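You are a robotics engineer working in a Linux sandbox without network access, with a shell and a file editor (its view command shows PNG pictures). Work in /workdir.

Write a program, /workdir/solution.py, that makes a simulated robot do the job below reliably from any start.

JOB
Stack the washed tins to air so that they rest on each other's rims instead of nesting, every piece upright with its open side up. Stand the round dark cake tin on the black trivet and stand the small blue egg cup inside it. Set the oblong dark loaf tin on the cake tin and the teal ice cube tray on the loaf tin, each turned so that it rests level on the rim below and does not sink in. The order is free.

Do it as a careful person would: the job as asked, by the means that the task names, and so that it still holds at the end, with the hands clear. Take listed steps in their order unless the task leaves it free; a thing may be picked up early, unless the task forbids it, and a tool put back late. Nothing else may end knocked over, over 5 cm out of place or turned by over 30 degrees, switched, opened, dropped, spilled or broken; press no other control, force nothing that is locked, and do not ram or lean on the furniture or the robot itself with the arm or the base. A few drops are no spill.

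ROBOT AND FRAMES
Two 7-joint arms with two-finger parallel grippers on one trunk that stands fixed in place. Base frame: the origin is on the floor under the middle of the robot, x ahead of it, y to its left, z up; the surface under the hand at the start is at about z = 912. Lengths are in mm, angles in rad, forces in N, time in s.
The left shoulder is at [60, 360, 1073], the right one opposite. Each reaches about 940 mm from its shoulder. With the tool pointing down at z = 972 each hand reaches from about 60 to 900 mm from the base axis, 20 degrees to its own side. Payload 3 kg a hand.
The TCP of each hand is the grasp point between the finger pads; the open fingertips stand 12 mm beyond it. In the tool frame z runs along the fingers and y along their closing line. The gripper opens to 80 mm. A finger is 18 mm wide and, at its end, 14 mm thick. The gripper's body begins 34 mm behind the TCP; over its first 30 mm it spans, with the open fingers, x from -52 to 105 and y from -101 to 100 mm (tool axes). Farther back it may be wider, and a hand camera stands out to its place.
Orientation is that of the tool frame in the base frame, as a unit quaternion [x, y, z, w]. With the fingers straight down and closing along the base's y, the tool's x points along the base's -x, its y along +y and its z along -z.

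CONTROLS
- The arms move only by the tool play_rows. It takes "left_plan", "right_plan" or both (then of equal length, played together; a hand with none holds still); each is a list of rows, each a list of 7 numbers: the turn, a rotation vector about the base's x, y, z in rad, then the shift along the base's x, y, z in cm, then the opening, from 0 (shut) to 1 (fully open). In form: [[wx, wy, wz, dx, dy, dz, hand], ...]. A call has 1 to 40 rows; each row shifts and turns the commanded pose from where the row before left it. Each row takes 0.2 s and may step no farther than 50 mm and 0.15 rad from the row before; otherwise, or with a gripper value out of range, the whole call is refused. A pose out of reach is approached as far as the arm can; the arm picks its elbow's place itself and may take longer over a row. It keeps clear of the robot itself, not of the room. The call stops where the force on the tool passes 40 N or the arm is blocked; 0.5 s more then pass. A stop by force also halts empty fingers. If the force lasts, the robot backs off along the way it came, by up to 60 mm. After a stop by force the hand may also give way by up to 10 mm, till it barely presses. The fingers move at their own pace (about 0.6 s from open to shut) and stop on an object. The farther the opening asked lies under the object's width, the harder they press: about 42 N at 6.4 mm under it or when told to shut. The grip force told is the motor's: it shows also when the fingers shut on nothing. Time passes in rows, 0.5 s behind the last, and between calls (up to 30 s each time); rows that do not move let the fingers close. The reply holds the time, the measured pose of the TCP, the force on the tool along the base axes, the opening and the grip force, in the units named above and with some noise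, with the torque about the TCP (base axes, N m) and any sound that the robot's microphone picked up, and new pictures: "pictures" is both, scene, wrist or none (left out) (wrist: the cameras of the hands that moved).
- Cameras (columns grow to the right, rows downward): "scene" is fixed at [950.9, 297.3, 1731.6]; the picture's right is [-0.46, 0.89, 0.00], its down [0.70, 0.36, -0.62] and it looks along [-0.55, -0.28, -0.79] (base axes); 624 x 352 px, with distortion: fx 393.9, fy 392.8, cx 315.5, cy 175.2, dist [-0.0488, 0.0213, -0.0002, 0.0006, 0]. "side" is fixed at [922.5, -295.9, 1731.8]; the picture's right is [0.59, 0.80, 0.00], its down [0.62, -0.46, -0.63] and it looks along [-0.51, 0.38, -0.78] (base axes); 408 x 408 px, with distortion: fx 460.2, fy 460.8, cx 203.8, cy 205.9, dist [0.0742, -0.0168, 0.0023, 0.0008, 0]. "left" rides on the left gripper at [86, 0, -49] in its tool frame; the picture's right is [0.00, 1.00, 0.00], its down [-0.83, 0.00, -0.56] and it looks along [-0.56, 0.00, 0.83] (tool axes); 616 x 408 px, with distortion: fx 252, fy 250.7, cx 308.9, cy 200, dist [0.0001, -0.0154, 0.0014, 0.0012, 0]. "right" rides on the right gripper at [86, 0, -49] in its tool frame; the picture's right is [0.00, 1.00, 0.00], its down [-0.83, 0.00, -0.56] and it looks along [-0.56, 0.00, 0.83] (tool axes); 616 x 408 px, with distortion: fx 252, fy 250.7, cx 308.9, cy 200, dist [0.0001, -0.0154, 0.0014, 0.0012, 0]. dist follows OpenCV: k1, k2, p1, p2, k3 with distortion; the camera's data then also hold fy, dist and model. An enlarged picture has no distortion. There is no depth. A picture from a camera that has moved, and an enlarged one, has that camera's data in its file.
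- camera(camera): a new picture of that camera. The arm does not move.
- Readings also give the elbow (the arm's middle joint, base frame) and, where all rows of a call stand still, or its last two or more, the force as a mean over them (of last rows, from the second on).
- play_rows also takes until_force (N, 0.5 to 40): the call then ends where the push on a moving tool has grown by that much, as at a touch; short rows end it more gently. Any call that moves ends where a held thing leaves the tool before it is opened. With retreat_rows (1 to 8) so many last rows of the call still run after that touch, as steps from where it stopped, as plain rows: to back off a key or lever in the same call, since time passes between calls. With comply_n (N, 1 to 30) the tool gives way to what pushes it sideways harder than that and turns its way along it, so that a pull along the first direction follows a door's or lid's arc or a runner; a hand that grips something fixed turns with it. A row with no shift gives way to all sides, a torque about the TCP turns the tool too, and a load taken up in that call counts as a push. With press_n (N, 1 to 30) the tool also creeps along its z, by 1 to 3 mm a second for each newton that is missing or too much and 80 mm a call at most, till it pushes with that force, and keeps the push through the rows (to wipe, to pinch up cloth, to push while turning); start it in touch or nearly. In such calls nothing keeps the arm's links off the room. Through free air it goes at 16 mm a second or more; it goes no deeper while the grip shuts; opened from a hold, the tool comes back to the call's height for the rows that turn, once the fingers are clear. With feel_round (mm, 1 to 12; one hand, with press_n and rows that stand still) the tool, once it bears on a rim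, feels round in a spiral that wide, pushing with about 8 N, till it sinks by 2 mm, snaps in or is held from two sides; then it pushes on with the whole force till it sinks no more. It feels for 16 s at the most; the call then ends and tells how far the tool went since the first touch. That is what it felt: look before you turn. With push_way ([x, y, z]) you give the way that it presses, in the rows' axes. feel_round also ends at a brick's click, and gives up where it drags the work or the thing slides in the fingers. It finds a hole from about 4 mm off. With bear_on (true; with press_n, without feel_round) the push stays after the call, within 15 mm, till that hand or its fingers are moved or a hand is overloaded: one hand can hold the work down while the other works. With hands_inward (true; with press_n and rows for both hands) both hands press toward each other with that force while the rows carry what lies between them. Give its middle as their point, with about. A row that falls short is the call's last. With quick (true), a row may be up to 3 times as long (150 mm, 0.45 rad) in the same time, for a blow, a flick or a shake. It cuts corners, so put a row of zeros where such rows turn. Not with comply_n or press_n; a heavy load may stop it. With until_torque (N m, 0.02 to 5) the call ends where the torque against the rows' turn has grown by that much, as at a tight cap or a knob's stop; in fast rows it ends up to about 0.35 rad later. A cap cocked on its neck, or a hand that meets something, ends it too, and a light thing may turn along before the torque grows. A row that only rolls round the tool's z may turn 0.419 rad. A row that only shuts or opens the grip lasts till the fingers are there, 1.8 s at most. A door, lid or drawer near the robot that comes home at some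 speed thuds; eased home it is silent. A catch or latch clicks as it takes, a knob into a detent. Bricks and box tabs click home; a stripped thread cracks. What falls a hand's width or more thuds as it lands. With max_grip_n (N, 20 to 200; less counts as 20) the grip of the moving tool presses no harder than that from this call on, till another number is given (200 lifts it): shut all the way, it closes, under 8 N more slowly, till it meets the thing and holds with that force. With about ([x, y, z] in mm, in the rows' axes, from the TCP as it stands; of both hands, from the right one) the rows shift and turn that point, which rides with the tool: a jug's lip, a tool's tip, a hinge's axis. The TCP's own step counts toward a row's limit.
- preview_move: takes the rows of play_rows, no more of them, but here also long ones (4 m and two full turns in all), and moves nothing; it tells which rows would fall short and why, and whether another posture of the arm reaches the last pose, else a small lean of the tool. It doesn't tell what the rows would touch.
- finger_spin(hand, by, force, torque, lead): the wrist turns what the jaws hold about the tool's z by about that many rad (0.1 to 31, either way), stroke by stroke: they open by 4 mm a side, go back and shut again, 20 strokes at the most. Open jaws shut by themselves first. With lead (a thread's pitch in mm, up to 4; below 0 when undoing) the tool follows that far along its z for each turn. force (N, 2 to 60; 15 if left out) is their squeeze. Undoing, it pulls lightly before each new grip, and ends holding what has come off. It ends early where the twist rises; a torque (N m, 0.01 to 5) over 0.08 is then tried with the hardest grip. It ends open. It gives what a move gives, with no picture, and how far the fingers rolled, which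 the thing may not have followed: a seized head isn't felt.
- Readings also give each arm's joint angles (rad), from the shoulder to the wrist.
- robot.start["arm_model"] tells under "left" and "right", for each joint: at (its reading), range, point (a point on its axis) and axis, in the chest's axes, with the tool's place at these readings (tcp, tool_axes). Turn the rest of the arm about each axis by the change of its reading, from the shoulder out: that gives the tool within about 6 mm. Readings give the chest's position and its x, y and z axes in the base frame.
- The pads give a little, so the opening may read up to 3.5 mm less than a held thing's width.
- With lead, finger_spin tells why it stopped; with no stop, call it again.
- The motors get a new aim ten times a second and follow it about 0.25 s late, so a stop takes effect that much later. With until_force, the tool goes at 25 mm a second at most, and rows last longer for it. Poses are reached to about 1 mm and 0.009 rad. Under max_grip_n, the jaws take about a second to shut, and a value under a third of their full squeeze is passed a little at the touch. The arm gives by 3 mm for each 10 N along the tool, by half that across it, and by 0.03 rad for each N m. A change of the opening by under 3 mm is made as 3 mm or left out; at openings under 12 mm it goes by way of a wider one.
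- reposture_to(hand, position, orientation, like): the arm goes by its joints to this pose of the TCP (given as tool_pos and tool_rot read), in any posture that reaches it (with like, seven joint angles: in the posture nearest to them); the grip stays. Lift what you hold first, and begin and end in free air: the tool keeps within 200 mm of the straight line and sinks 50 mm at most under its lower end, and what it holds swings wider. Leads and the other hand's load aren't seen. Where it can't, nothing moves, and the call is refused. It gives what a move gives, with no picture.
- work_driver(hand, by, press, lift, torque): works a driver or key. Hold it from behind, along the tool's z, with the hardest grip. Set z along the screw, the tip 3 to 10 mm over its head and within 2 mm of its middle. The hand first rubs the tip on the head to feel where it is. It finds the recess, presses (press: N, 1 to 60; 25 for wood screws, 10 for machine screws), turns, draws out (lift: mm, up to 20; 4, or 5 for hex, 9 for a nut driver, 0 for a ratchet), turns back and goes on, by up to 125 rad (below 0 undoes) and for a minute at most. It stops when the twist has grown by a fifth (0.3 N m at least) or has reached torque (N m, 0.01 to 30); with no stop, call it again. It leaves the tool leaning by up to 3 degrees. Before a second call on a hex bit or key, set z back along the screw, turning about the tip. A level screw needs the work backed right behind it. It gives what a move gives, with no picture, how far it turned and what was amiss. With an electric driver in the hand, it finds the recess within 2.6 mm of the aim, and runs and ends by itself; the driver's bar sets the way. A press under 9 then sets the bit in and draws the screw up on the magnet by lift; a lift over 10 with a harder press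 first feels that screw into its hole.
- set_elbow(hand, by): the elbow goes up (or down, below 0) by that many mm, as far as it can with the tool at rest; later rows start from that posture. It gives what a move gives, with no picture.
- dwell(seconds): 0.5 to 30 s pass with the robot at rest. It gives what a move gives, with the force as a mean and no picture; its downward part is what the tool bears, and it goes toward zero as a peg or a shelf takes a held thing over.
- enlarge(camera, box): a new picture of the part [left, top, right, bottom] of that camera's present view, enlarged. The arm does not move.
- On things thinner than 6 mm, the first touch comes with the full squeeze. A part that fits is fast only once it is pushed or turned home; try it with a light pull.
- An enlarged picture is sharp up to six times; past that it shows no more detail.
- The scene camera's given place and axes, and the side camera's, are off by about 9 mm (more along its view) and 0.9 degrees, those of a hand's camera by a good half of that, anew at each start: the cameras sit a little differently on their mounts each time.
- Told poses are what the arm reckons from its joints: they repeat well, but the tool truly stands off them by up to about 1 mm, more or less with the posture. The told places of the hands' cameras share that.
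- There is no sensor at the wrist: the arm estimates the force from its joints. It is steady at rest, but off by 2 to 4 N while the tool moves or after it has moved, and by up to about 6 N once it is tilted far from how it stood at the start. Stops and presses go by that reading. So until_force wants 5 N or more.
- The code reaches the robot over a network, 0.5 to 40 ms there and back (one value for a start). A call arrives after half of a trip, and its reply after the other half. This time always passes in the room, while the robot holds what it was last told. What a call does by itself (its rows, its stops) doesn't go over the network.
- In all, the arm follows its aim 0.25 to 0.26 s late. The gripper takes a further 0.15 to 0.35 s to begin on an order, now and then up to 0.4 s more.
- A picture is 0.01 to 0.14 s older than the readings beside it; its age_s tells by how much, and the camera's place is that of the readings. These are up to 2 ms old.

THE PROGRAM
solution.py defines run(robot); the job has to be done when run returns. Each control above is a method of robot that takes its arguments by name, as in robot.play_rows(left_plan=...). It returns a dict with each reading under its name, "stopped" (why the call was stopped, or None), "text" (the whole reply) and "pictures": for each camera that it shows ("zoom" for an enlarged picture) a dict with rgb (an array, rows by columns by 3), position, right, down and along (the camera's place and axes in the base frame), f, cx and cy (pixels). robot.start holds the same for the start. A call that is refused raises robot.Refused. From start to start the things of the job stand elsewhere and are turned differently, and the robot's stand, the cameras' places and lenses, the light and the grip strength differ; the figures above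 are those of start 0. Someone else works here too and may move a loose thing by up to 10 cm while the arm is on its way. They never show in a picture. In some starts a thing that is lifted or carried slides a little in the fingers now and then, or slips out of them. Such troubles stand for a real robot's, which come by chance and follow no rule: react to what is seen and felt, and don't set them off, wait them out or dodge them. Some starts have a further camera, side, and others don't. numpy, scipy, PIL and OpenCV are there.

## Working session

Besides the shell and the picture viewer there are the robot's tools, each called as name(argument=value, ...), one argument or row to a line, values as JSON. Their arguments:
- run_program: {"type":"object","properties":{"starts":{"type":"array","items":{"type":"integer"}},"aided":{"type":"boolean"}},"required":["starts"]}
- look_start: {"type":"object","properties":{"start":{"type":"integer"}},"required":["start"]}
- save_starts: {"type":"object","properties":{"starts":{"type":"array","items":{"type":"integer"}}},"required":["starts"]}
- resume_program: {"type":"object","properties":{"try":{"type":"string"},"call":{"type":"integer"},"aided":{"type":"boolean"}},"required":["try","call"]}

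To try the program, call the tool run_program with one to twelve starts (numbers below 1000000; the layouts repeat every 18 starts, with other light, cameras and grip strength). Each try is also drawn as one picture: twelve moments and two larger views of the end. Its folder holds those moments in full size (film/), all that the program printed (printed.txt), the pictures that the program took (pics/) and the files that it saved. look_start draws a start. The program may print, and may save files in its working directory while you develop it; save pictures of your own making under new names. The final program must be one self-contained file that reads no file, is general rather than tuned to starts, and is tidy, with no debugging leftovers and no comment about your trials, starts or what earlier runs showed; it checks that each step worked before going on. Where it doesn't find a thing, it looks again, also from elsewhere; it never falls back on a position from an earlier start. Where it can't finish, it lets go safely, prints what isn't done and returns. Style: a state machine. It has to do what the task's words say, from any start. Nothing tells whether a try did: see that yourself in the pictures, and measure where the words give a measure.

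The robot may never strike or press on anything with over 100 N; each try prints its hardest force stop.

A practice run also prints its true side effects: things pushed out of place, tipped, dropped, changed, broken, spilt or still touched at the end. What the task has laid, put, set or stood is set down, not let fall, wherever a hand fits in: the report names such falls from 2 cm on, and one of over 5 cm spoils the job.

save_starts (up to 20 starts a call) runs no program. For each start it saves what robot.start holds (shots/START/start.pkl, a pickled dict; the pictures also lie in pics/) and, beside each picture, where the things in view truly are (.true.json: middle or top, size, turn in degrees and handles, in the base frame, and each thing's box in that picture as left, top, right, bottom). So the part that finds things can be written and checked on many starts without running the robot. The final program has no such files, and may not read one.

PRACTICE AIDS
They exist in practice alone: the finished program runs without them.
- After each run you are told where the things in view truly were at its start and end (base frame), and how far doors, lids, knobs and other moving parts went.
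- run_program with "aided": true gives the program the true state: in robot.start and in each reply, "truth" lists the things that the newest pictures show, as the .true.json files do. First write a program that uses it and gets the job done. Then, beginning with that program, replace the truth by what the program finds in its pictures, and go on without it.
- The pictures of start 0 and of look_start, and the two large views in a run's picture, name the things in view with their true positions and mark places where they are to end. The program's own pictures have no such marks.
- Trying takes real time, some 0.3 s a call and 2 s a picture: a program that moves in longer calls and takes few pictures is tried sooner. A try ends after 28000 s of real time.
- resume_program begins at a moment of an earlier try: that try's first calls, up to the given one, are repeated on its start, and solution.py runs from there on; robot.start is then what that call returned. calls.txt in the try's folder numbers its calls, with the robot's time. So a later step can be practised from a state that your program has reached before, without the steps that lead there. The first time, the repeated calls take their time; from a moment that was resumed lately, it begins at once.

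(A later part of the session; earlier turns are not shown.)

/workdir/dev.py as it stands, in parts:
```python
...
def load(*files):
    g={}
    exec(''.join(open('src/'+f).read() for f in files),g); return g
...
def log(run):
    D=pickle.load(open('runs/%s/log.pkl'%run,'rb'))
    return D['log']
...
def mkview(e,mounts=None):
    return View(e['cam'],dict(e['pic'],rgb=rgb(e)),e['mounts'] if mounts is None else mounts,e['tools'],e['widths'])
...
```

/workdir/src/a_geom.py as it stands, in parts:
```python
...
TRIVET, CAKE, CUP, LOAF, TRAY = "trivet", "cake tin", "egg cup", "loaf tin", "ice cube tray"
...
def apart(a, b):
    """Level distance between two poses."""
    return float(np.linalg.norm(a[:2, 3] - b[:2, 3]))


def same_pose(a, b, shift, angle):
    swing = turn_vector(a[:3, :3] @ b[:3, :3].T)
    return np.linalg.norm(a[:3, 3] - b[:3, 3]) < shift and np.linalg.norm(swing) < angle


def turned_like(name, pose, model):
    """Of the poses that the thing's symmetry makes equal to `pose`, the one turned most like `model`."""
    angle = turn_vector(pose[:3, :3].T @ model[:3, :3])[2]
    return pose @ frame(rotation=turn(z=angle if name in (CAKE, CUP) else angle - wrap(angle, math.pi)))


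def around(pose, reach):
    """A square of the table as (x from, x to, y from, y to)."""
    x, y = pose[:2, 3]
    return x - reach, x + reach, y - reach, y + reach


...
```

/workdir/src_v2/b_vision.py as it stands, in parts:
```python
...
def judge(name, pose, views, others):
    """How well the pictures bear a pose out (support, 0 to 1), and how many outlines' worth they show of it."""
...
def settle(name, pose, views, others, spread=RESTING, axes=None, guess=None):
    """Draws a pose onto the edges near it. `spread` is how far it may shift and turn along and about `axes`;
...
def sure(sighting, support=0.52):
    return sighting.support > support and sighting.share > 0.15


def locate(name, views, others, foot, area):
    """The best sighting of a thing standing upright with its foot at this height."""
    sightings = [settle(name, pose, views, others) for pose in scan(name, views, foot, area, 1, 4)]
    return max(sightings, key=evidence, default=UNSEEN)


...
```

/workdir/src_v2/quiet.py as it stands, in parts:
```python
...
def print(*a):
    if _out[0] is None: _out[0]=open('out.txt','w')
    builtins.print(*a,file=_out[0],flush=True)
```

```bash
cd /workdir; cat show.py | head -30; sed -n 118,175p runs/028_start136/out.txt | cut -c1-150 | grep -v "^     roam"
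```

```text
# show.py run steps(comma) [cols scale] : pictures of these steps with the true poses drawn
from dev import *
L=log(sys.argv[1]); steps=[int(s) for s in sys.argv[2].split(',')]; ims=[];lab=[]
for e in L:
    if e['step'] in steps:
        P={n:tpose(e['truth'][n]) for n in THINGS if n in e['truth']} or e['poses']
        ims.append(draw(mkview(e),rgb(e),P,1)); lab.append('%d %s %s %s'%(e['step'],e['tag'],e['name'],e['cam']))
mont.mont(ims,'v/m.png',int(sys.argv[3]) if len(sys.argv)>3 else 3,float(sys.argv[4]) if len(sys.argv)>4 else 1.0,lab)
GRASP loaf tin #31 t 148.0
     sight loaf tin sup 0.74 share 0.75 err [-0.3, -1.0, -0.8] yaw 0.4 tilt 0.2/0
     w 2.9 slide [0.4, 0.4, -0.1] [-0.3, 0.4, 0.3] F [-1.5, 0.4, 4.2]
LIFT loaf tin #32 t 153.0
     w 2.9 slide [0.4, 0.2, -0.9] [-1.7, 0.3, 0.3] F [-1.2, -2.3, -5.0]
     HARNESS slip hang grasp [ -0. -52.  48.]
     move {'left': [0.2, 0.6, 31.5]} SHORT stopped in row 2 (left hand): the force on the tool changed by as much as was asked; the commanded p 
     now [635.0, 348.0, 992.0] 44 9.0
CARRY loaf tin #33 t 167.2
     w 9.0 slide [0.4, 0.2, -0.9] [-1.7, 0.3, 0.3] F [-0.3, -1.3, -4.5]
PUT_BACK loaf tin #34 t 169.3
     w 9.0 slide [0.4, 0.2, -0.9] [-1.7, 0.3, 0.3] F [-0.3, -1.3, -4.5]
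PARK loaf tin #35 t 169.3
     move {'left': [0.1, 0.7, 93.6]} SHORT stopped in row 12 (left hand): the force on the tool changed by as much as was asked; the commanded  
     move {'left': [-0.2, 0.7, 93.7]} SHORT stopped in row 2 (left hand): the force on the tool changed by as much as was asked; the commanded p 
     w 8.5 slide [0.4, 0.2, -0.9] [-1.7, 0.3, 0.3] F [-0.5, 0.5, -0.7]
ROLL_UP loaf tin #36 t 178.6
     move {'left': [0.1, -0.2, 5.2]} SHORT stopped in row 4 (left hand): the force on the tool changed by as much as was asked; the commanded p 
SEARCH loaf tin #37 t 194.9
     !! MOVED cake tin [738.0, 94.0, 967.0] -> [740.0, 72.0, 967.0] yaw 16.0 18.0 tilt 0 (in work: loaf tin)
     !! MOVED egg cup [702.0, 68.0, 965.0] -> [705.0, 44.0, 965.0] yaw -99.0 -97.0 tilt 0 (in work: loaf tin)
     !! MOVED loaf tin [635.0, 347.0, 1021.0] -> [626.0, 295.0, 947.0] yaw 171.0 171.0 tilt 0 (in work: loaf tin)
     find loaf tin sup 0.85 share 1.00 err [0.1, 0.8, -0.2] yaw -0.5 tilt 0.0/0
CHOOSE loaf tin #38 t 196.6
     loaf tin left cost 2.6 g [ 0. 52. 48.] gc 0.0 at [618. 244. 960.] to [ 688.  102. 1052.] twist 0.88 -0.55 stretch 492 589
APPROACH loaf tin #39 t 196.6
     sight loaf tin sup 0.77 share 1.04 err [-0.5, 1.6, -0.3] yaw -0.4 tilt 0.0/0
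GRASP loaf tin #40 t 212.8
     sight loaf tin sup 0.57 share 0.33 err [-1.6, -3.6, -0.2] yaw 0.1 tilt 0.0/0
     w 2.9 slide [-0.4, -0.3, -0.2] [-0.1, 0.1, 0.0] F [-0.2, -1.5, 5.0]
LIFT loaf tin #41 t 218.8
     w 2.9 slide [-0.7, -0.4, 0.3] [-0.5, 0.4, 0.0] F [-1.9, -0.9, -5.5]
     HARNESS slip side grasp [ 0. 52. 48.]
     move {'left': [0.5, 0.1, 22.8]} SHORT stopped in row 4 (left hand): the force on the tool changed by as much as was asked; the commanded p 
     now [620.0, 266.0, 992.0] 44 9.0
     move {'left': [-0.1, 1.0, 17.7]} SHORT stopped in row 7 (left hand): the force on the tool changed by as much as was asked; the commanded p 
CARRY loaf tin #42 t 239.6
     w 0.0 slide [-0.7, -0.4, 0.3] [-0.5, 0.4, 0.0] F [1.5, 0.1, 1.1]
SEARCH loaf tin #43 t 241.8
The loaf tin slipped out of the fingers.
     !! MOVED loaf tin [620.0, 266.0, 992.0] -> [615.0, 244.0, 947.0] yaw 170.0 175.0 tilt 0 (in work: loaf tin)
     find loaf tin sup 0.80 share 1.84 err [-0.2, 0.3, -0.4] yaw 0.3 tilt 0.0/0
     cpu 6
CHOOSE loaf tin #44 t 246.4
     loaf tin left cost 1.4 g [ -0. -52.  48.] gc 0.0 at [619. 296. 960.] to [ 717.  141. 1052.] twist 0.77 1.52 stretch 483 611
APPROACH loaf tin #45 t 246.4
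     sight loaf tin sup 0.77 share 1.33 err [0.4, 0.5, -0.2] yaw 0.6 tilt 0.1/0
GRASP loaf tin #46 t 260.6
     sight loaf tin sup 0.71 share 0.66 err [-0.2, -1.2, -0.4] yaw 0.3 tilt 0.0/0
```

```bash
cd /workdir && python3 show.py 028_start137 62,63 3 1.0; cat dev.py; grep -n "SEARCH\|^     sight loaf" runs/028_start137/out.txt | head -20 | cut -c1-120
```

```text
import pickle,glob,sys,time,math,numpy as np,cv2,mont
np.set_printoptions(suppress=True,linewidth=200)
def load(*files):
    g={}
    exec(''.join(open('src/'+f).read() for f in files),g); return g
G=load('a_geom.py','b_vision.py','c_plan.py'); globals().update({k:v for k,v in G.items() if not k.startswith('__')})
def log(run):
    D=pickle.load(open('runs/%s/log.pkl'%run,'rb'))
    return D['log']
def rgb(e): return cv2.imdecode(e['pic']['rgb'],1)
def tpose(t):
    return upright([t['centre'][0],t['centre'][1],t['centre'][2]-HEIGHT[t['name']]/2],math.radians(t['yaw']))
def mkview(e,mounts=None):
    return View(e['cam'],dict(e['pic'],rgb=rgb(e)),e['mounts'] if mounts is None else mounts,e['tools'],e['widths'])
def err(n,p,t):
    c=apply(p,[0,0,HEIGHT[n]/2])-np.array(t['centre'])
    a=0 if n in('cake tin','egg cup') else math.degrees(wrap(yaw_of(p)-math.radians(t['yaw']),math.pi))
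    return np.round(np.r_[c,a,math.degrees(tilt_of(p))-t['tilt']],1)
def draw(v,rgb,poses,scale=2,gamma=0.7):
    im=cv2.resize(((rgb[...,::-1]/255.)**gamma*255).astype(np.uint8),None,fx=scale,fy=scale,interpolation=cv2.INTER_CUBIC)
    m=cv2.resize(v.free,None,fx=scale,fy=scale)<0.5; im[m]=im[m]*0.8+np.array([0,0,40])
    for n,p in poses.items():
        P=apply(p,EDGES[n][0]); s=v.seen_edges(n,p,{a:b for a,b in poses.items() if a!=n})
        for (u,w),ok in zip((v.project(P)+0.5)*scale-0.5,s):
            if ok and abs(u)<5000 and abs(w)<5000: im[int(round(w)),int(round(u))]=(0,255,255)
    return im
24:SEARCH cake tin #7 t 53.0
132:     sight loaf tin sup 0.73 share 1.30 err [1.7, 0.4, -0.3] yaw -0.1 tilt 0.0/0
133:SEARCH loaf tin #36 t 169.5
138:     sight loaf tin sup 0.76 share 1.56 err [2.0, 0.6, 0.1] yaw -0.1 tilt 0.0/0
140:     sight loaf tin sup 0.65 share 0.58 err [68.0, 57.9, -0.5] yaw 87.2 tilt 0.0/0
141:SEARCH loaf tin #40 t 187.8
147:     sight loaf tin sup 0.77 share 1.55 err [2.7, 0.5, 0.0] yaw -0.1 tilt 0.0/0
149:     sight loaf tin sup 0.66 share 0.59 err [68.2, 58.0, -0.4] yaw 87.0 tilt 0.0/0
150:SEARCH loaf tin #44 t 211.2
156:     sight loaf tin sup 0.76 share 1.55 err [2.7, 0.6, 0.1] yaw -0.1 tilt 0.0/0
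158:     sight loaf tin sup 0.68 share 0.58 err [67.8, 58.1, -0.3] yaw 86.8 tilt 0.0/0
159:SEARCH loaf tin #48 t 235.6
165:     sight loaf tin sup 0.75 share 1.54 err [3.0, 0.3, 0.4] yaw -0.1 tilt 0.0/0
167:     sight loaf tin sup 0.65 share 0.58 err [68.1, 57.9, -0.3] yaw 86.9 tilt 0.0/0
168:SEARCH loaf tin #52 t 259.1
174:     sight loaf tin sup 0.76 share 1.55 err [3.1, 0.0, 0.1] yaw -0.1 tilt 0.0/0
176:     sight loaf tin sup 0.67 share 0.58 err [67.9, 58.4, -0.4] yaw 86.9 tilt 0.0/0
177:SEARCH loaf tin #56 t 282.8
183:     sight loaf tin sup 0.76 share 1.56 err [2.1, 0.5, 0.1] yaw -0.1 tilt 0.0/0
185:     sight loaf tin sup 0.67 share 0.59 err [68.2, 58.1, -0.5] yaw 87.0 tilt 0.0/0
```

View /workdir/v/m.png

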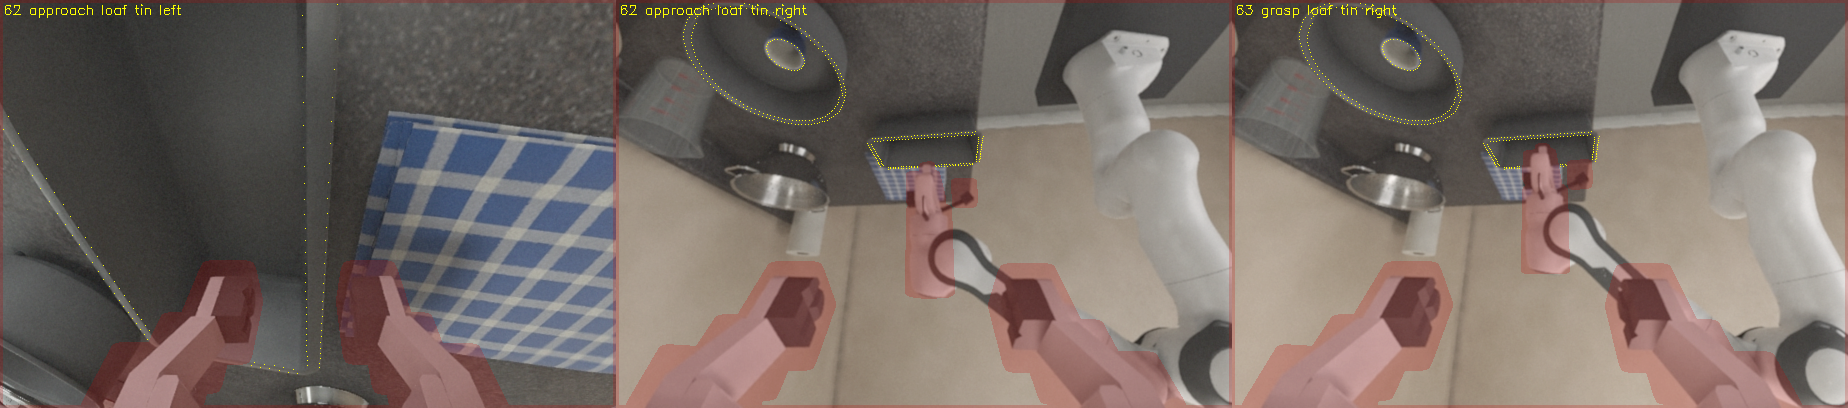

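```bash
cd /workdir; cat > tdiff.py <<'E'
from dev import *
from multiprocessing import Pool
def one(f):
    L=pickle.load(open(f,'rb'))['log']; out=[]; prev={}
    for e in L:
        if e['tag']=='approach': prev[e['cam']]=e
        if e['tag']=='grasp' and e['name'] in (CAKE,LOAF) and e['cam']!=e['hand']:
            N=e['name']; p=prev[e['cam']]; a,b=[mkview(p)],[mkview(e)]; known=e['poses'][N]; others={n:q for n,q in e['poses'].items() if n!=N}
            here=settle(N,known,b,others); found=locate(N,b,others,known[2,3],around(known,130))
            if not sure(found) or found.support<here.support+0.06: found=here
            ok=same_pose(turned_like(N,found.pose,known),known,7,0.06) if sure(found) else found.share<0.3
            moved=np.linalg.norm(np.array(p['truth'][N]['centre'])-e['truth'][N]['centre'])
            d=[judge(N,q,b,others).support-judge(N,q,a,others).support for q in (known,found.pose)]
            out.append((f[5:-8],N[:4],ok,moved,here.support,*d))
    return out
if __name__=='__main__':
    fs=sorted(f for r in ('006','012','016','017','019','027','028') for f in glob.glob(f'runs/{r}*/log.pkl'))
    R=[r for o in Pool(2).map(one,fs) for r in o]
    A=np.array([r[3:] for r in R if r[3]<3]); print(len(A),'here min',A[:,1].min(),'d',A[:,2:].mean(0),A[:,2:].std(0),np.abs(A[:,2:]).max(0))
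    for r in R:
        if r[3]>=3 or not r[2]: print(r[:3],np.round(r[3:],2))
E
time OMP_NUM_THREADS=1 python3 tdiff.py
```

```text
152 here min 0.563082478560049 d [0.02142594 0.03446773] [0.04706031 0.04940529] [0.13846297 0.1618099 ]
('028_start137', 'loaf', np.False_) [ 0.    0.57 -0.03  0.09]
('028_start137', 'loaf', np.False_) [0.   0.59 0.02 0.1 ]
('028_start137', 'loaf', np.False_) [0.   0.58 0.01 0.12]
('028_start137', 'loaf', np.False_) [0.   0.58 0.03 0.09]
('028_start137', 'loaf', np.False_) [0.   0.58 0.03 0.11]
('028_start137', 'loaf', np.False_) [ 0.    0.57 -0.03  0.11]
('028_start137', 'loaf', np.False_) [ 0.    0.56 -0.    0.11]
('028_start137', 'loaf', np.False_) [ 0.    0.56 -0.01  0.1 ]
('028_start137', 'loaf', np.False_) [0.   0.58 0.01 0.09]
real	0m33.109s
user	0m46.593s
sys	0m1.988s
```

```bash
cd /workdir && cat > tdiff2.py <<'E'
from dev import *
L=log('028_start137'); prev={}
for e in L:
    if e['tag']=='approach': prev[e['cam']]=e
    if e['tag']=='grasp' and e['name']==LOAF:
        N=LOAF; known=e['poses'][N]; others={n:q for n,q in e['poses'].items() if n!=N}; row=[]
        for b in ([mkview(prev[e['cam']])],[mkview(e)]):
            here=settle(N,known,b,others); found=locate(N,b,others,known[2,3],around(known,130)); row+= [here.support,found.support,apart(found.pose,known), found.share]
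        print(np.round(row,2))
E
python3 tdiff2.py
```

```text
[ 0.6   0.59  1.51  0.94  0.57  0.65 89.05  0.58]
[ 0.55  0.55  3.59  0.94  0.59  0.66 89.73  0.59]
[ 0.57  0.56  2.42  0.92  0.58  0.68 89.29  0.58]
[ 0.55  0.55  2.67  0.92  0.58  0.65 89.4   0.58]
[ 0.55  0.55  3.39  0.93  0.58  0.67 89.55  0.58]
[ 0.58  0.58  2.18  0.94  0.57  0.67 89.51  0.59]
[ 0.56  0.56  1.63  0.93  0.56  0.67 89.73  0.58]
[ 0.56  0.56  1.79  0.93  0.56  0.66 89.33  0.59]
[ 0.57  0.57  2.42  0.93  0.58  0.65 89.86  0.58]
```

```bash
cd /workdir && ls && wc -l src/*.py && cat build.sh
```

```text
audit.txt
build.sh
cal.pkl
crop.py
dev.py
digest.py
dump.py
ed.py
hang.sh
meas.py
mont.py
pics
replay100.py
runs
shots
show.py
slides.py
solution.py
solution_clean_v1.py
solution_clean_v2.py
solution_dev_012.py
src
src_v1
src_v2
start0
t3.py
t37.py
t4.py
t5.py
t6.py
t6b.py
t7.py
tailcup.sh
taudit.py
tc.py
tdiff.py
tdiff2.py
tg.py
tgauge.py
tgauge2.pkl
tgauge2.py
tin.py
tmoved.py
tplan.py
tr.py
trelay.py
truecal.pkl
truecal.py
tsurvey.py
v
  262 src/a_geom.py
  501 src/b_vision.py
  254 src/c_plan.py
   76 src/d_arms.py
   33 src/e1.py
   72 src/e2.py
   66 src/e3.py
  419 src/e_job.py
   58 src/explib.py
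   79 src/hooks.py
   15 src/m_cup.py
   15 src/m_drop.py
   27 src/m_hang.py
   26 src/m_keel.py
   23 src/m_probe.py
   11 src/m_relay.py
    6 src/quiet.py
   22 src/x_reach.py
 1965 total
#!/bin/bash
# ./build.sh [dev [extra.py]]
cd /workdir; cat src/a_geom.py src/b_vision.py src/c_plan.py src/d_arms.py src/e_job.py $([ "$1" = dev ] && echo src/hooks.py) $2 > solution.py && python3 -c "import solution" && wc -l solution.py
```

```bash
cd /workdir && cat src/e_job.py
```

```text
# ---------------------------------------------------------------- the job

State = Enum("State", "SURVEY CHOOSE APPROACH GRASP LIFT CARRY ALIGN SET_DOWN RELEASE INSPECT SEARCH PUT_BACK "
                      "PARK ROLL_UP GIVE_UP END")

ORDER = (CAKE, CUP, LOAF, TRAY)
TRAVEL_HEIGHT = 1170.0
MAX_TRIES = 10
WARY_TRIES = 4  # after so many, a lifted thing that the cameras cannot make out is carried by feel
MAX_SEATINGS = 4
STAGE = 4  # rows of a carry between two looks at the held thing
LEAST_DEPTH = 12.0  # a thing that has slid till the fingertips are nearer to its rim is taken anew
SLIDES = (0.0, 10.0, 20.0)  # a held thing is looked for as if it had slid so far along the fingers
# How far off its seat a thing may seem to rest: aside, in height and in tilt.
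LEEWAY = {CAKE: (12.0, 6.0, 0.06), CUP: (60.0, 8.0, 0.14), LOAF: (9.0, 6.0, 0.06), TRAY: (15.0, 6.0, 0.06)}
# Places from which the left hand looks over the table (x, y, z, yaw, pitch); the right hand mirrors them.
SURVEYS = (((470, 220, 1240, 0.0, -0.3), (540, 330, 1200, -1.2, 0.0), (600, 200, 1190, 0.9, -0.25),
            (540, 260, 1290, -0.15, 0.35)),
           ((420, 400, 1280, -0.3, -0.1), (640, 450, 1220, -1.6, -0.1), (660, 190, 1230, 0.0, -0.2)),
           ((450, 190, 1330, 0.5, -0.2), (560, 520, 1260, -0.7, -0.2), (420, 250, 1210, 1.2, 0.1)))


class Job:
    """The state machine. Each state is the method of its name and returns the next state."""

    def __init__(self, robot):
        self.robot = robot
        self.arms = Arms(robot)
        self.room = Room()
        self.surveys = list(SURVEYS)
        self.handled = set()
        self.placed = set()
        self.tries = Counter()
        self.shunned = []
        self.name = None      # the thing in work
        self.plan = None
        self.origin = None    # where it was taken from
        self.spot = None      # where on the table it is to be set down, if it does not go onto the stack
        self.taken = None     # its pose in the tool frame as the fingers shut
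        self.hold = None      # that pose as last measured, while it is held
        self.stages = []      # what is left of the way that it is carried
        self.seatings = 0

    def run(self):
        state = State.SURVEY
        while state is not State.END:
            try:
                state = getattr(self, state.name.lower())()
            except self.robot.Refused as refusal:
                print("A move was refused:", refusal)
                state = State.END if state is State.GIVE_UP else State.GIVE_UP
        for name in ORDER:
            print(f"{name}: {'in place' if name in self.placed else 'NOT in place'}")

    # ------------------------------------------------------------ helpers

    @property
    def hand(self):
        return self.plan.hand

    @property
    def pinch(self):
        return self.plan.grasp.pinch

    @property
    def goal(self):
        """The planned goal, moved along with the thing that it rests on."""
        return self.room.poses[BELOW[self.name]] @ self.plan.goal

    @staticmethod
    def over(hand, tool):
        return drawn_in(hand, at_height(tool, max(tool[2, 3], TRAVEL_HEIGHT)))

    def rise(self, hand):
        """Takes an empty hand straight out of the things and up."""
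        if self.arms.tool(hand)[2, 3] < TRAVEL_HEIGHT - 5:
            self.arms.go(hand, backed_off(self.arms.tool(hand), HOVER), step=17)
            self.arms.go(hand, self.over(hand, self.arms.tool(hand)), step=25)

    def watch(self, hand, pose, make_room=False):
        """Aims an idle hand's camera at the thing in work at `pose`, from that hand's side.
        With make_room the hand moves only if that takes it farther from the other one."""
        point = apply(pose, UP * HEIGHT[self.name])
        place = np.array([np.clip(point[0] - 130, 430, 600), SIDE[hand] * max(SIDE[hand] * point[1] + 360, 150)])
        posts = [vantage(point, place - point[:2], rise) for rise in (330, 300, 270)]
        post = min(posts, key=lambda tool: strain(hand, tool))
        if not make_room or SIDE[hand] * (post[1, 3] - self.arms.tool(hand)[1, 3]) > 0:
            if not same_pose(post, self.arms.tool(hand), 25, 0.1):
                self.arms.follow({hand: self.arms.route(hand, post)})

    def watchers(self):
        """The cameras that can judge the thing with the fingers round it: a tin is too close to the hand's own."""
        return (OTHER[self.hand],) if self.name in (CAKE, LOAF) else HANDS

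    def sight(self, name, views):
        """Looks for a resting thing where it was and, unless it shows as well there, round about."""
        known, others = self.room.poses[name], self.room.without(name)
        if name == CUP and toppled(known):
            found = settle_fallen_cup(known, [view for view in views if view.hand != self.hand], others)
        else:
            here = settle(name, known, views, others)
            found = locate(name, views, others, known[2, 3], around(known, 130))
            if not sure(found) or found.support < here.support + 0.06:
                found = here
        return found._replace(pose=turned_like(name, found.pose, known))

    def find(self, name, views, area):
        """Looks for a thing in an area of the table. One that has been handled may also be on the stack,
        lean on something or have toppled."""
        others = self.room.without(name)
        if name not in self.handled:
            return locate(name, views, others, TABLE, area)
        seat = frame(self.room.seat(name))
        levels = (TABLE, area), (seat[2, 3], around(seat, 80))
        level = max((locate(name, views, others, *where) for where in levels), key=evidence)
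        if name == CUP:
            fallen = max((locate_fallen_cup(views, others, *where) for where in levels), key=evidence)
            return fallen if sure(fallen) and fallen.share > 1.5 and toppled(fallen.pose) else level
        slants = (TABLE + 10, area), (TABLE + 35, area), (seat[2, 3] - 12, around(seat, 80))
        leaning = max((locate_leaning(name, views, others, *where) for where in slants), key=evidence)
        return leaning if leaning.share > 1.2 and leaning.support > max(level.support + 0.06, 0.65) else level

    def refresh(self, name, views):
        """Updates a resting thing's pose. Returns False if it is plainly gone."""
        found = self.sight(name, views)
        if sure(found):
            self.room.poses[name] = found.pose
        return found.share < 0.3 or found.support > 0.4

    def notice_moves(self, views):
        """Follows the other things that are not part of the stack yet, in case that one has been moved."""
        for name in THINGS:
            if name != self.name and (CAKE if name == TRIVET else name) not in self.placed:
                found = self.sight(name, views)
                if sure(found) and found.share > 0.4 and apart(found.pose, self.room.poses[name]) > 15:
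                    self.room.poses[name] = found.pose

    def still_there(self, views):
        known, found = self.room.poses[self.name], self.sight(self.name, views)
        if sure(found):
            return same_pose(found.pose, known, *((10.0, 0.25) if toppled(known) else (7.0, 0.06)))
        return found.share < 0.3

    def holding(self):
        return self.arms.width(self.hand) > self.pinch.least

    def gauge(self, views):
        """Measures how the thing sits in the hand, since it may have turned or slid.
        Returns False if it plainly is nowhere near its first hold."""
        tool, others = self.arms.tool(self.hand), self.room.without(self.name)
        sightings = {slide: roam(self.name, backed_off(tool, -slide) @ self.taken, views, others,
                                 IN_HAND[self.name], tool) for slide in SLIDES}
        found = sightings[max(SLIDES, key=lambda slide: sightings[slide].support - 0.002 * slide)]
        if sure(found):
            self.hold = inverse(tool) @ turned_like(self.name, found.pose, tool @ self.taken)
        self.room.poses[self.name] = tool @ self.hold
        return found.support > 0.48 or found.share < 0.3 or self.tries[self.name] > WARY_TRIES

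    def way_to(self, goal):
        return self.room.carry_path(self.hand, self.name, self.arms.tool(self.hand), self.hold, goal)[0]

    def bring(self, path):
        """Carries the held thing along a path. Returns whether it got to its end."""
        arrived = bool(path) and self.arms.lead(self.hand, path)
        self.room.poses[self.name] = self.arms.tool(self.hand) @ self.hold
        return arrived

    def seated(self, pose):
        """Whether the thing in work would rest level in its place at this pose."""
        seat = frame(self.room.seat(self.name))
        across = self.name != TRAY or abs(math.cos(yaw_of(pose) - yaw_of(self.room.poses[LOAF]))) < 0.5
        aside, above, tilt = LEEWAY[self.name]
        return across and apart(pose, seat) < aside and abs(pose[2, 3] - seat[2, 3]) < above and tilt_of(pose) < tilt

    def lower(self, pose):
        """Lowers the held thing to `pose`, and a little farther, till it touches. An early touch is felt twice."""
        there = pose @ inverse(self.hold)
        for force in (6, 8):
            self.arms.go(self.hand, shifted(there, -UP * 10), step=5, until_force=force)
            if self.arms.tool(self.hand)[2, 3] < there[2, 3] + 8 or not self.holding():
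                break
        self.room.poses[self.name] = self.arms.tool(self.hand) @ self.hold

    def let_go(self):
        self.arms.grip(self.hand, self.pinch.release)
        self.hold = None
        self.rise(self.hand)

    def shun(self):
        self.shunned.append((self.hand, self.origin @ self.plan.grasp.tool))

    # ------------------------------------------------------------ states

    def survey(self):
        """Looks over the table: at first for all things and to learn the cameras' mounts, later for a lost one."""
        if not self.surveys:
            return State.GIVE_UP
        views = []
        for x, y, z, yaw, pitch in self.surveys.pop(0):
            poses = {hand: frame((x, y * SIDE[hand], z), pointing_down(yaw * SIDE[hand], pitch)) for hand in HANDS}
            self.arms.follow({hand: self.arms.route(hand, pose) for hand, pose in poses.items()})
            views += self.arms.look(*HANDS)
        poses = self.room.poses
        if not self.arms.mounts:
            poses.update({name: pose for name in THINGS for pose in scan(name, views, TABLE, WITHIN_REACH, 3, 1)})
            calibrate(views, poses, self.arms.mounts)
        missing = []
        for name in [self.name] if self.name else THINGS:
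            if name in poses and name != CUP and judge(name, poses[name], views, self.room.without(name)).support > 0.6:
                continue
            found = self.find(name, views, WITHIN_REACH)
            if sure(found):
                poses[name] = found.pose
            else:
                missing.append(name)
        if missing:
            print("Not found yet:", ", ".join(missing))
            return State.SURVEY
        if not self.room.homes:
            calibrate(views, poses, self.arms.mounts)
            self.room.homes, self.room.relief = dict(poses), relief(views, poses)
        return State.CHOOSE

    def choose(self):
        """Takes the next thing in work and plans its move."""
        self.name = next((name for name in ORDER if name not in self.placed), None)
        if self.name is None:
            return State.END
        self.tries[self.name] += 1
        self.origin, self.seatings = self.room.poses[self.name], 0
        if self.name == CUP and toppled(self.origin):
            direct, plan = None, self.room.rescue(self.shunned)
        else:
            direct = plan = self.room.stacking(self.name, self.origin, self.shunned)
            if direct is None or direct.cost > 1.5 * RELAY_COST:
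                plan = cheapest(direct, self.room.relay(self.name, self.shunned))
        if plan is None or self.tries[self.name] > MAX_TRIES:
            print(f"Found no way to move the {self.name}.")
            return State.GIVE_UP
        self.spot = None if plan is direct else plan.goal
        self.plan = plan._replace(goal=inverse(self.room.poses[BELOW[self.name]]) @ plan.goal)
        return State.APPROACH

    def approach(self):
        """Brings the open fingers just over the thing and makes sure that it is still there."""
        hover = backed_off(self.origin @ self.plan.grasp.tool, HOVER)
        self.watch(OTHER[self.hand], self.origin, make_room=True)
        self.arms.opening[self.hand] = self.pinch.opening
        if not (self.arms.go(self.hand, self.over(self.hand, hover))
                and self.arms.go(self.hand, hover, step=10, until_force=10)):
            self.shun()
            return State.SEARCH
        self.watch(OTHER[self.hand], self.origin)
        views = self.arms.look(*HANDS)
        self.notice_moves(views)
        return State.GRASP if self.still_there(views) else State.SEARCH

    def grasp(self):
        self.handled.add(self.name)
        arrived = self.arms.go(self.hand, self.origin @ self.plan.grasp.tool, step=5, until_force=8)
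        if not self.still_there(self.arms.look(*self.watchers())):
            return State.SEARCH
        if arrived:
            self.arms.grip(self.hand, 0.0)
            if self.holding() and self.arms.width(self.hand) < self.pinch.most:
                self.hold = self.taken = inverse(self.arms.tool(self.hand)) @ self.origin
                return State.LIFT
            self.arms.grip(self.hand, self.pinch.opening)
        self.shun()
        return State.SEARCH

    def lift(self):
        arrived = self.arms.go(self.hand, shifted(self.arms.tool(self.hand), UP * CLEARANCE), step=15)
        if not self.holding():
            return State.SEARCH
        if not arrived:
            return State.PUT_BACK
        if self.spot is not None:
            return State.PARK
        if not self.gauge(self.arms.look(*self.watchers())):
            return State.PUT_BACK
        legs = [leg for leg in self.way_to(self.goal) if len(leg) > 1]
        self.stages = [leg[first:first + STAGE] for leg in legs for first in range(0, len(leg), STAGE)]
        depth = HEIGHT[self.name] - apply(inverse(self.hold), FINGERTIP)[2]
        return State.CARRY if self.stages and depth > LEAST_DEPTH else State.PUT_BACK

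    def carry(self):
        """Carries the thing one stage on, and looks that it has not swung round in the fingers."""
        stage = self.stages.pop(0)
        self.watch(OTHER[self.hand], stage[-1] @ self.hold, make_room=True)
        arrived = self.bring(self.arms.route(self.hand, stage[0]) + stage[1:])
        if not self.holding():
            return State.SEARCH
        if arrived and not self.stages:
            return State.ALIGN
        return State.CARRY if arrived and self.gauge(self.arms.look(*self.watchers())) else State.PUT_BACK

    def align(self):
        """Measures the held thing and the one under it, and brings them in line."""
        self.seatings += 1
        self.watch(OTHER[self.hand], self.goal)
        views = self.arms.look(*HANDS)
        steady = self.gauge([view for view in views if view.hand in self.watchers()])
        if not self.holding():
            return State.SEARCH
        if not self.refresh(BELOW[self.name], views):
            self.placed.discard(LOAF)  # if it was laid already, it has been upset and is laid again
            return State.PUT_BACK
        if not steady or self.seatings > MAX_SEATINGS:
            return State.PUT_BACK
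        height = max(self.room.poses[self.name][2, 3], self.goal[2, 3] + 15)
        arrived = self.arms.go(self.hand, at_height(self.goal, height) @ inverse(self.hold), step=15)
        return State.SET_DOWN if arrived else State.PUT_BACK

    def set_down(self):
        self.lower(self.goal)
        if not self.holding():
            return State.SEARCH
        self.gauge(self.arms.look(*self.watchers()))
        if self.seated(self.room.poses[self.name]):
            return State.RELEASE
        self.arms.go(self.hand, shifted(self.arms.tool(self.hand), UP * 25), step=15)
        return State.ALIGN

    def release(self):
        self.let_go()
        self.watch(self.hand, self.goal)
        return State.INSPECT

    def inspect(self):
        """With the hands clear, checks that the thing rests as it should."""
        views = self.arms.look(*HANDS)
        known = self.room.poses[self.name]
        found = roam(self.name, known, views, self.room.without(self.name), LOOSE)
        if not sure(found):
            return State.SEARCH
        self.room.poses[self.name] = turned_like(self.name, found.pose, known)
        if self.seated(found.pose):
            self.placed.add(self.name)
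            self.room.poses[self.name] = upright((*found.pose[:2, 3], self.goal[2, 3]), yaw_of(known))
            self.refresh(self.name, views)
        return State.CHOOSE

    def search(self):
        """Finds the thing again after it was moved, missed or lost."""
        last = self.room.poses[self.name]
        if self.hold is not None:
            print(f"The {self.name} slipped out of the fingers.")
            self.hold = None
        self.rise(self.hand)
        self.arms.opening[self.hand] = 80.0
        self.watch(OTHER[self.hand], at_height(last, TABLE), make_room=True)
        point = at_height(last, TABLE + 40)[:3, 3]
        home = (shoulder(self.hand) - point)[:2]
        views = self.arms.look(OTHER[self.hand])
        for angle in (0.0, 0.9, -0.9):
            way = turn(z=angle)[:2, :2] @ home / np.linalg.norm(home)
            post = min((vantage(point, way * distance, 330) for distance in (60, 140, 220, 300)),
                       key=lambda tool: strain(self.hand, tool))
            if strain(self.hand, post) == math.inf:
                continue
            self.arms.go(self.hand, post)
            views += self.arms.look(self.hand)
            found = self.find(self.name, views, around(last, 200))
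            if sure(found, 0.6):
                self.room.poses[self.name] = found.pose
                return State.CHOOSE
        return State.SURVEY

    def put_back(self):
        """Returns the held thing to where it was taken from."""
        self.shun()
        self.spot = self.origin
        return State.PARK

    def park(self):
        """Sets the held thing down on its spot of the table, feeling its way down."""
        self.arms.withdraw(OTHER[self.hand])
        arrived = self.bring(sum(self.way_to(self.spot)[:2], []))
        if not self.holding():
            return State.SEARCH
        if not arrived and self.spot is not self.origin:
            return State.PUT_BACK
        self.lower(self.spot if arrived else at_height(self.room.poses[self.name], TABLE))
        pose, tool = self.room.poses[self.name], self.arms.tool(self.hand)
        if self.name == LOAF and self.holding() and tool[2, 3] > TABLE + 115 and apart(pose, tool) < 80:
            x, y = tool[:2, 3] - pose[:2, 3]  # it hangs by its lip, and has come down on the opposite side
            self.room.poses[LOAF] = keeled(upright(pose[:3, 3], math.atan2(-x, y)))
            return State.ROLL_UP
        self.let_go()
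        return State.SEARCH

    def roll_up(self):
        """Rolls the loaf tin, which lies on its side with the upper lip in the fingers, back onto its foot."""
        tool = self.arms.tool(self.hand)
        stand, arc, _ = self.room.rolling(self.hand, tool, yaw_of(self.room.poses[LOAF]))
        self.arms.go(self.hand, shifted(tool, UP * 15), at_height(arc[0], tool[2, 3] + 15), step=15)
        self.arms.go(self.hand, arc[0], step=5, until_force=6)
        if self.holding():
            self.arms.grip(self.hand, 18.0)
            self.arms.go(self.hand, *arc[1:], step=5, until_force=10)
        self.room.poses[LOAF] = stand
        self.let_go()
        return State.SEARCH

    def give_up(self):
        """Sets down what is still held and takes the hands clear."""
        if self.hold is not None:
            self.lower(at_height(self.arms.tool(self.hand) @ self.hold, TABLE))
            self.let_go()
        for hand in HANDS:
            self.rise(hand)
        return State.END


def run(robot):
    Job(robot).run()
```

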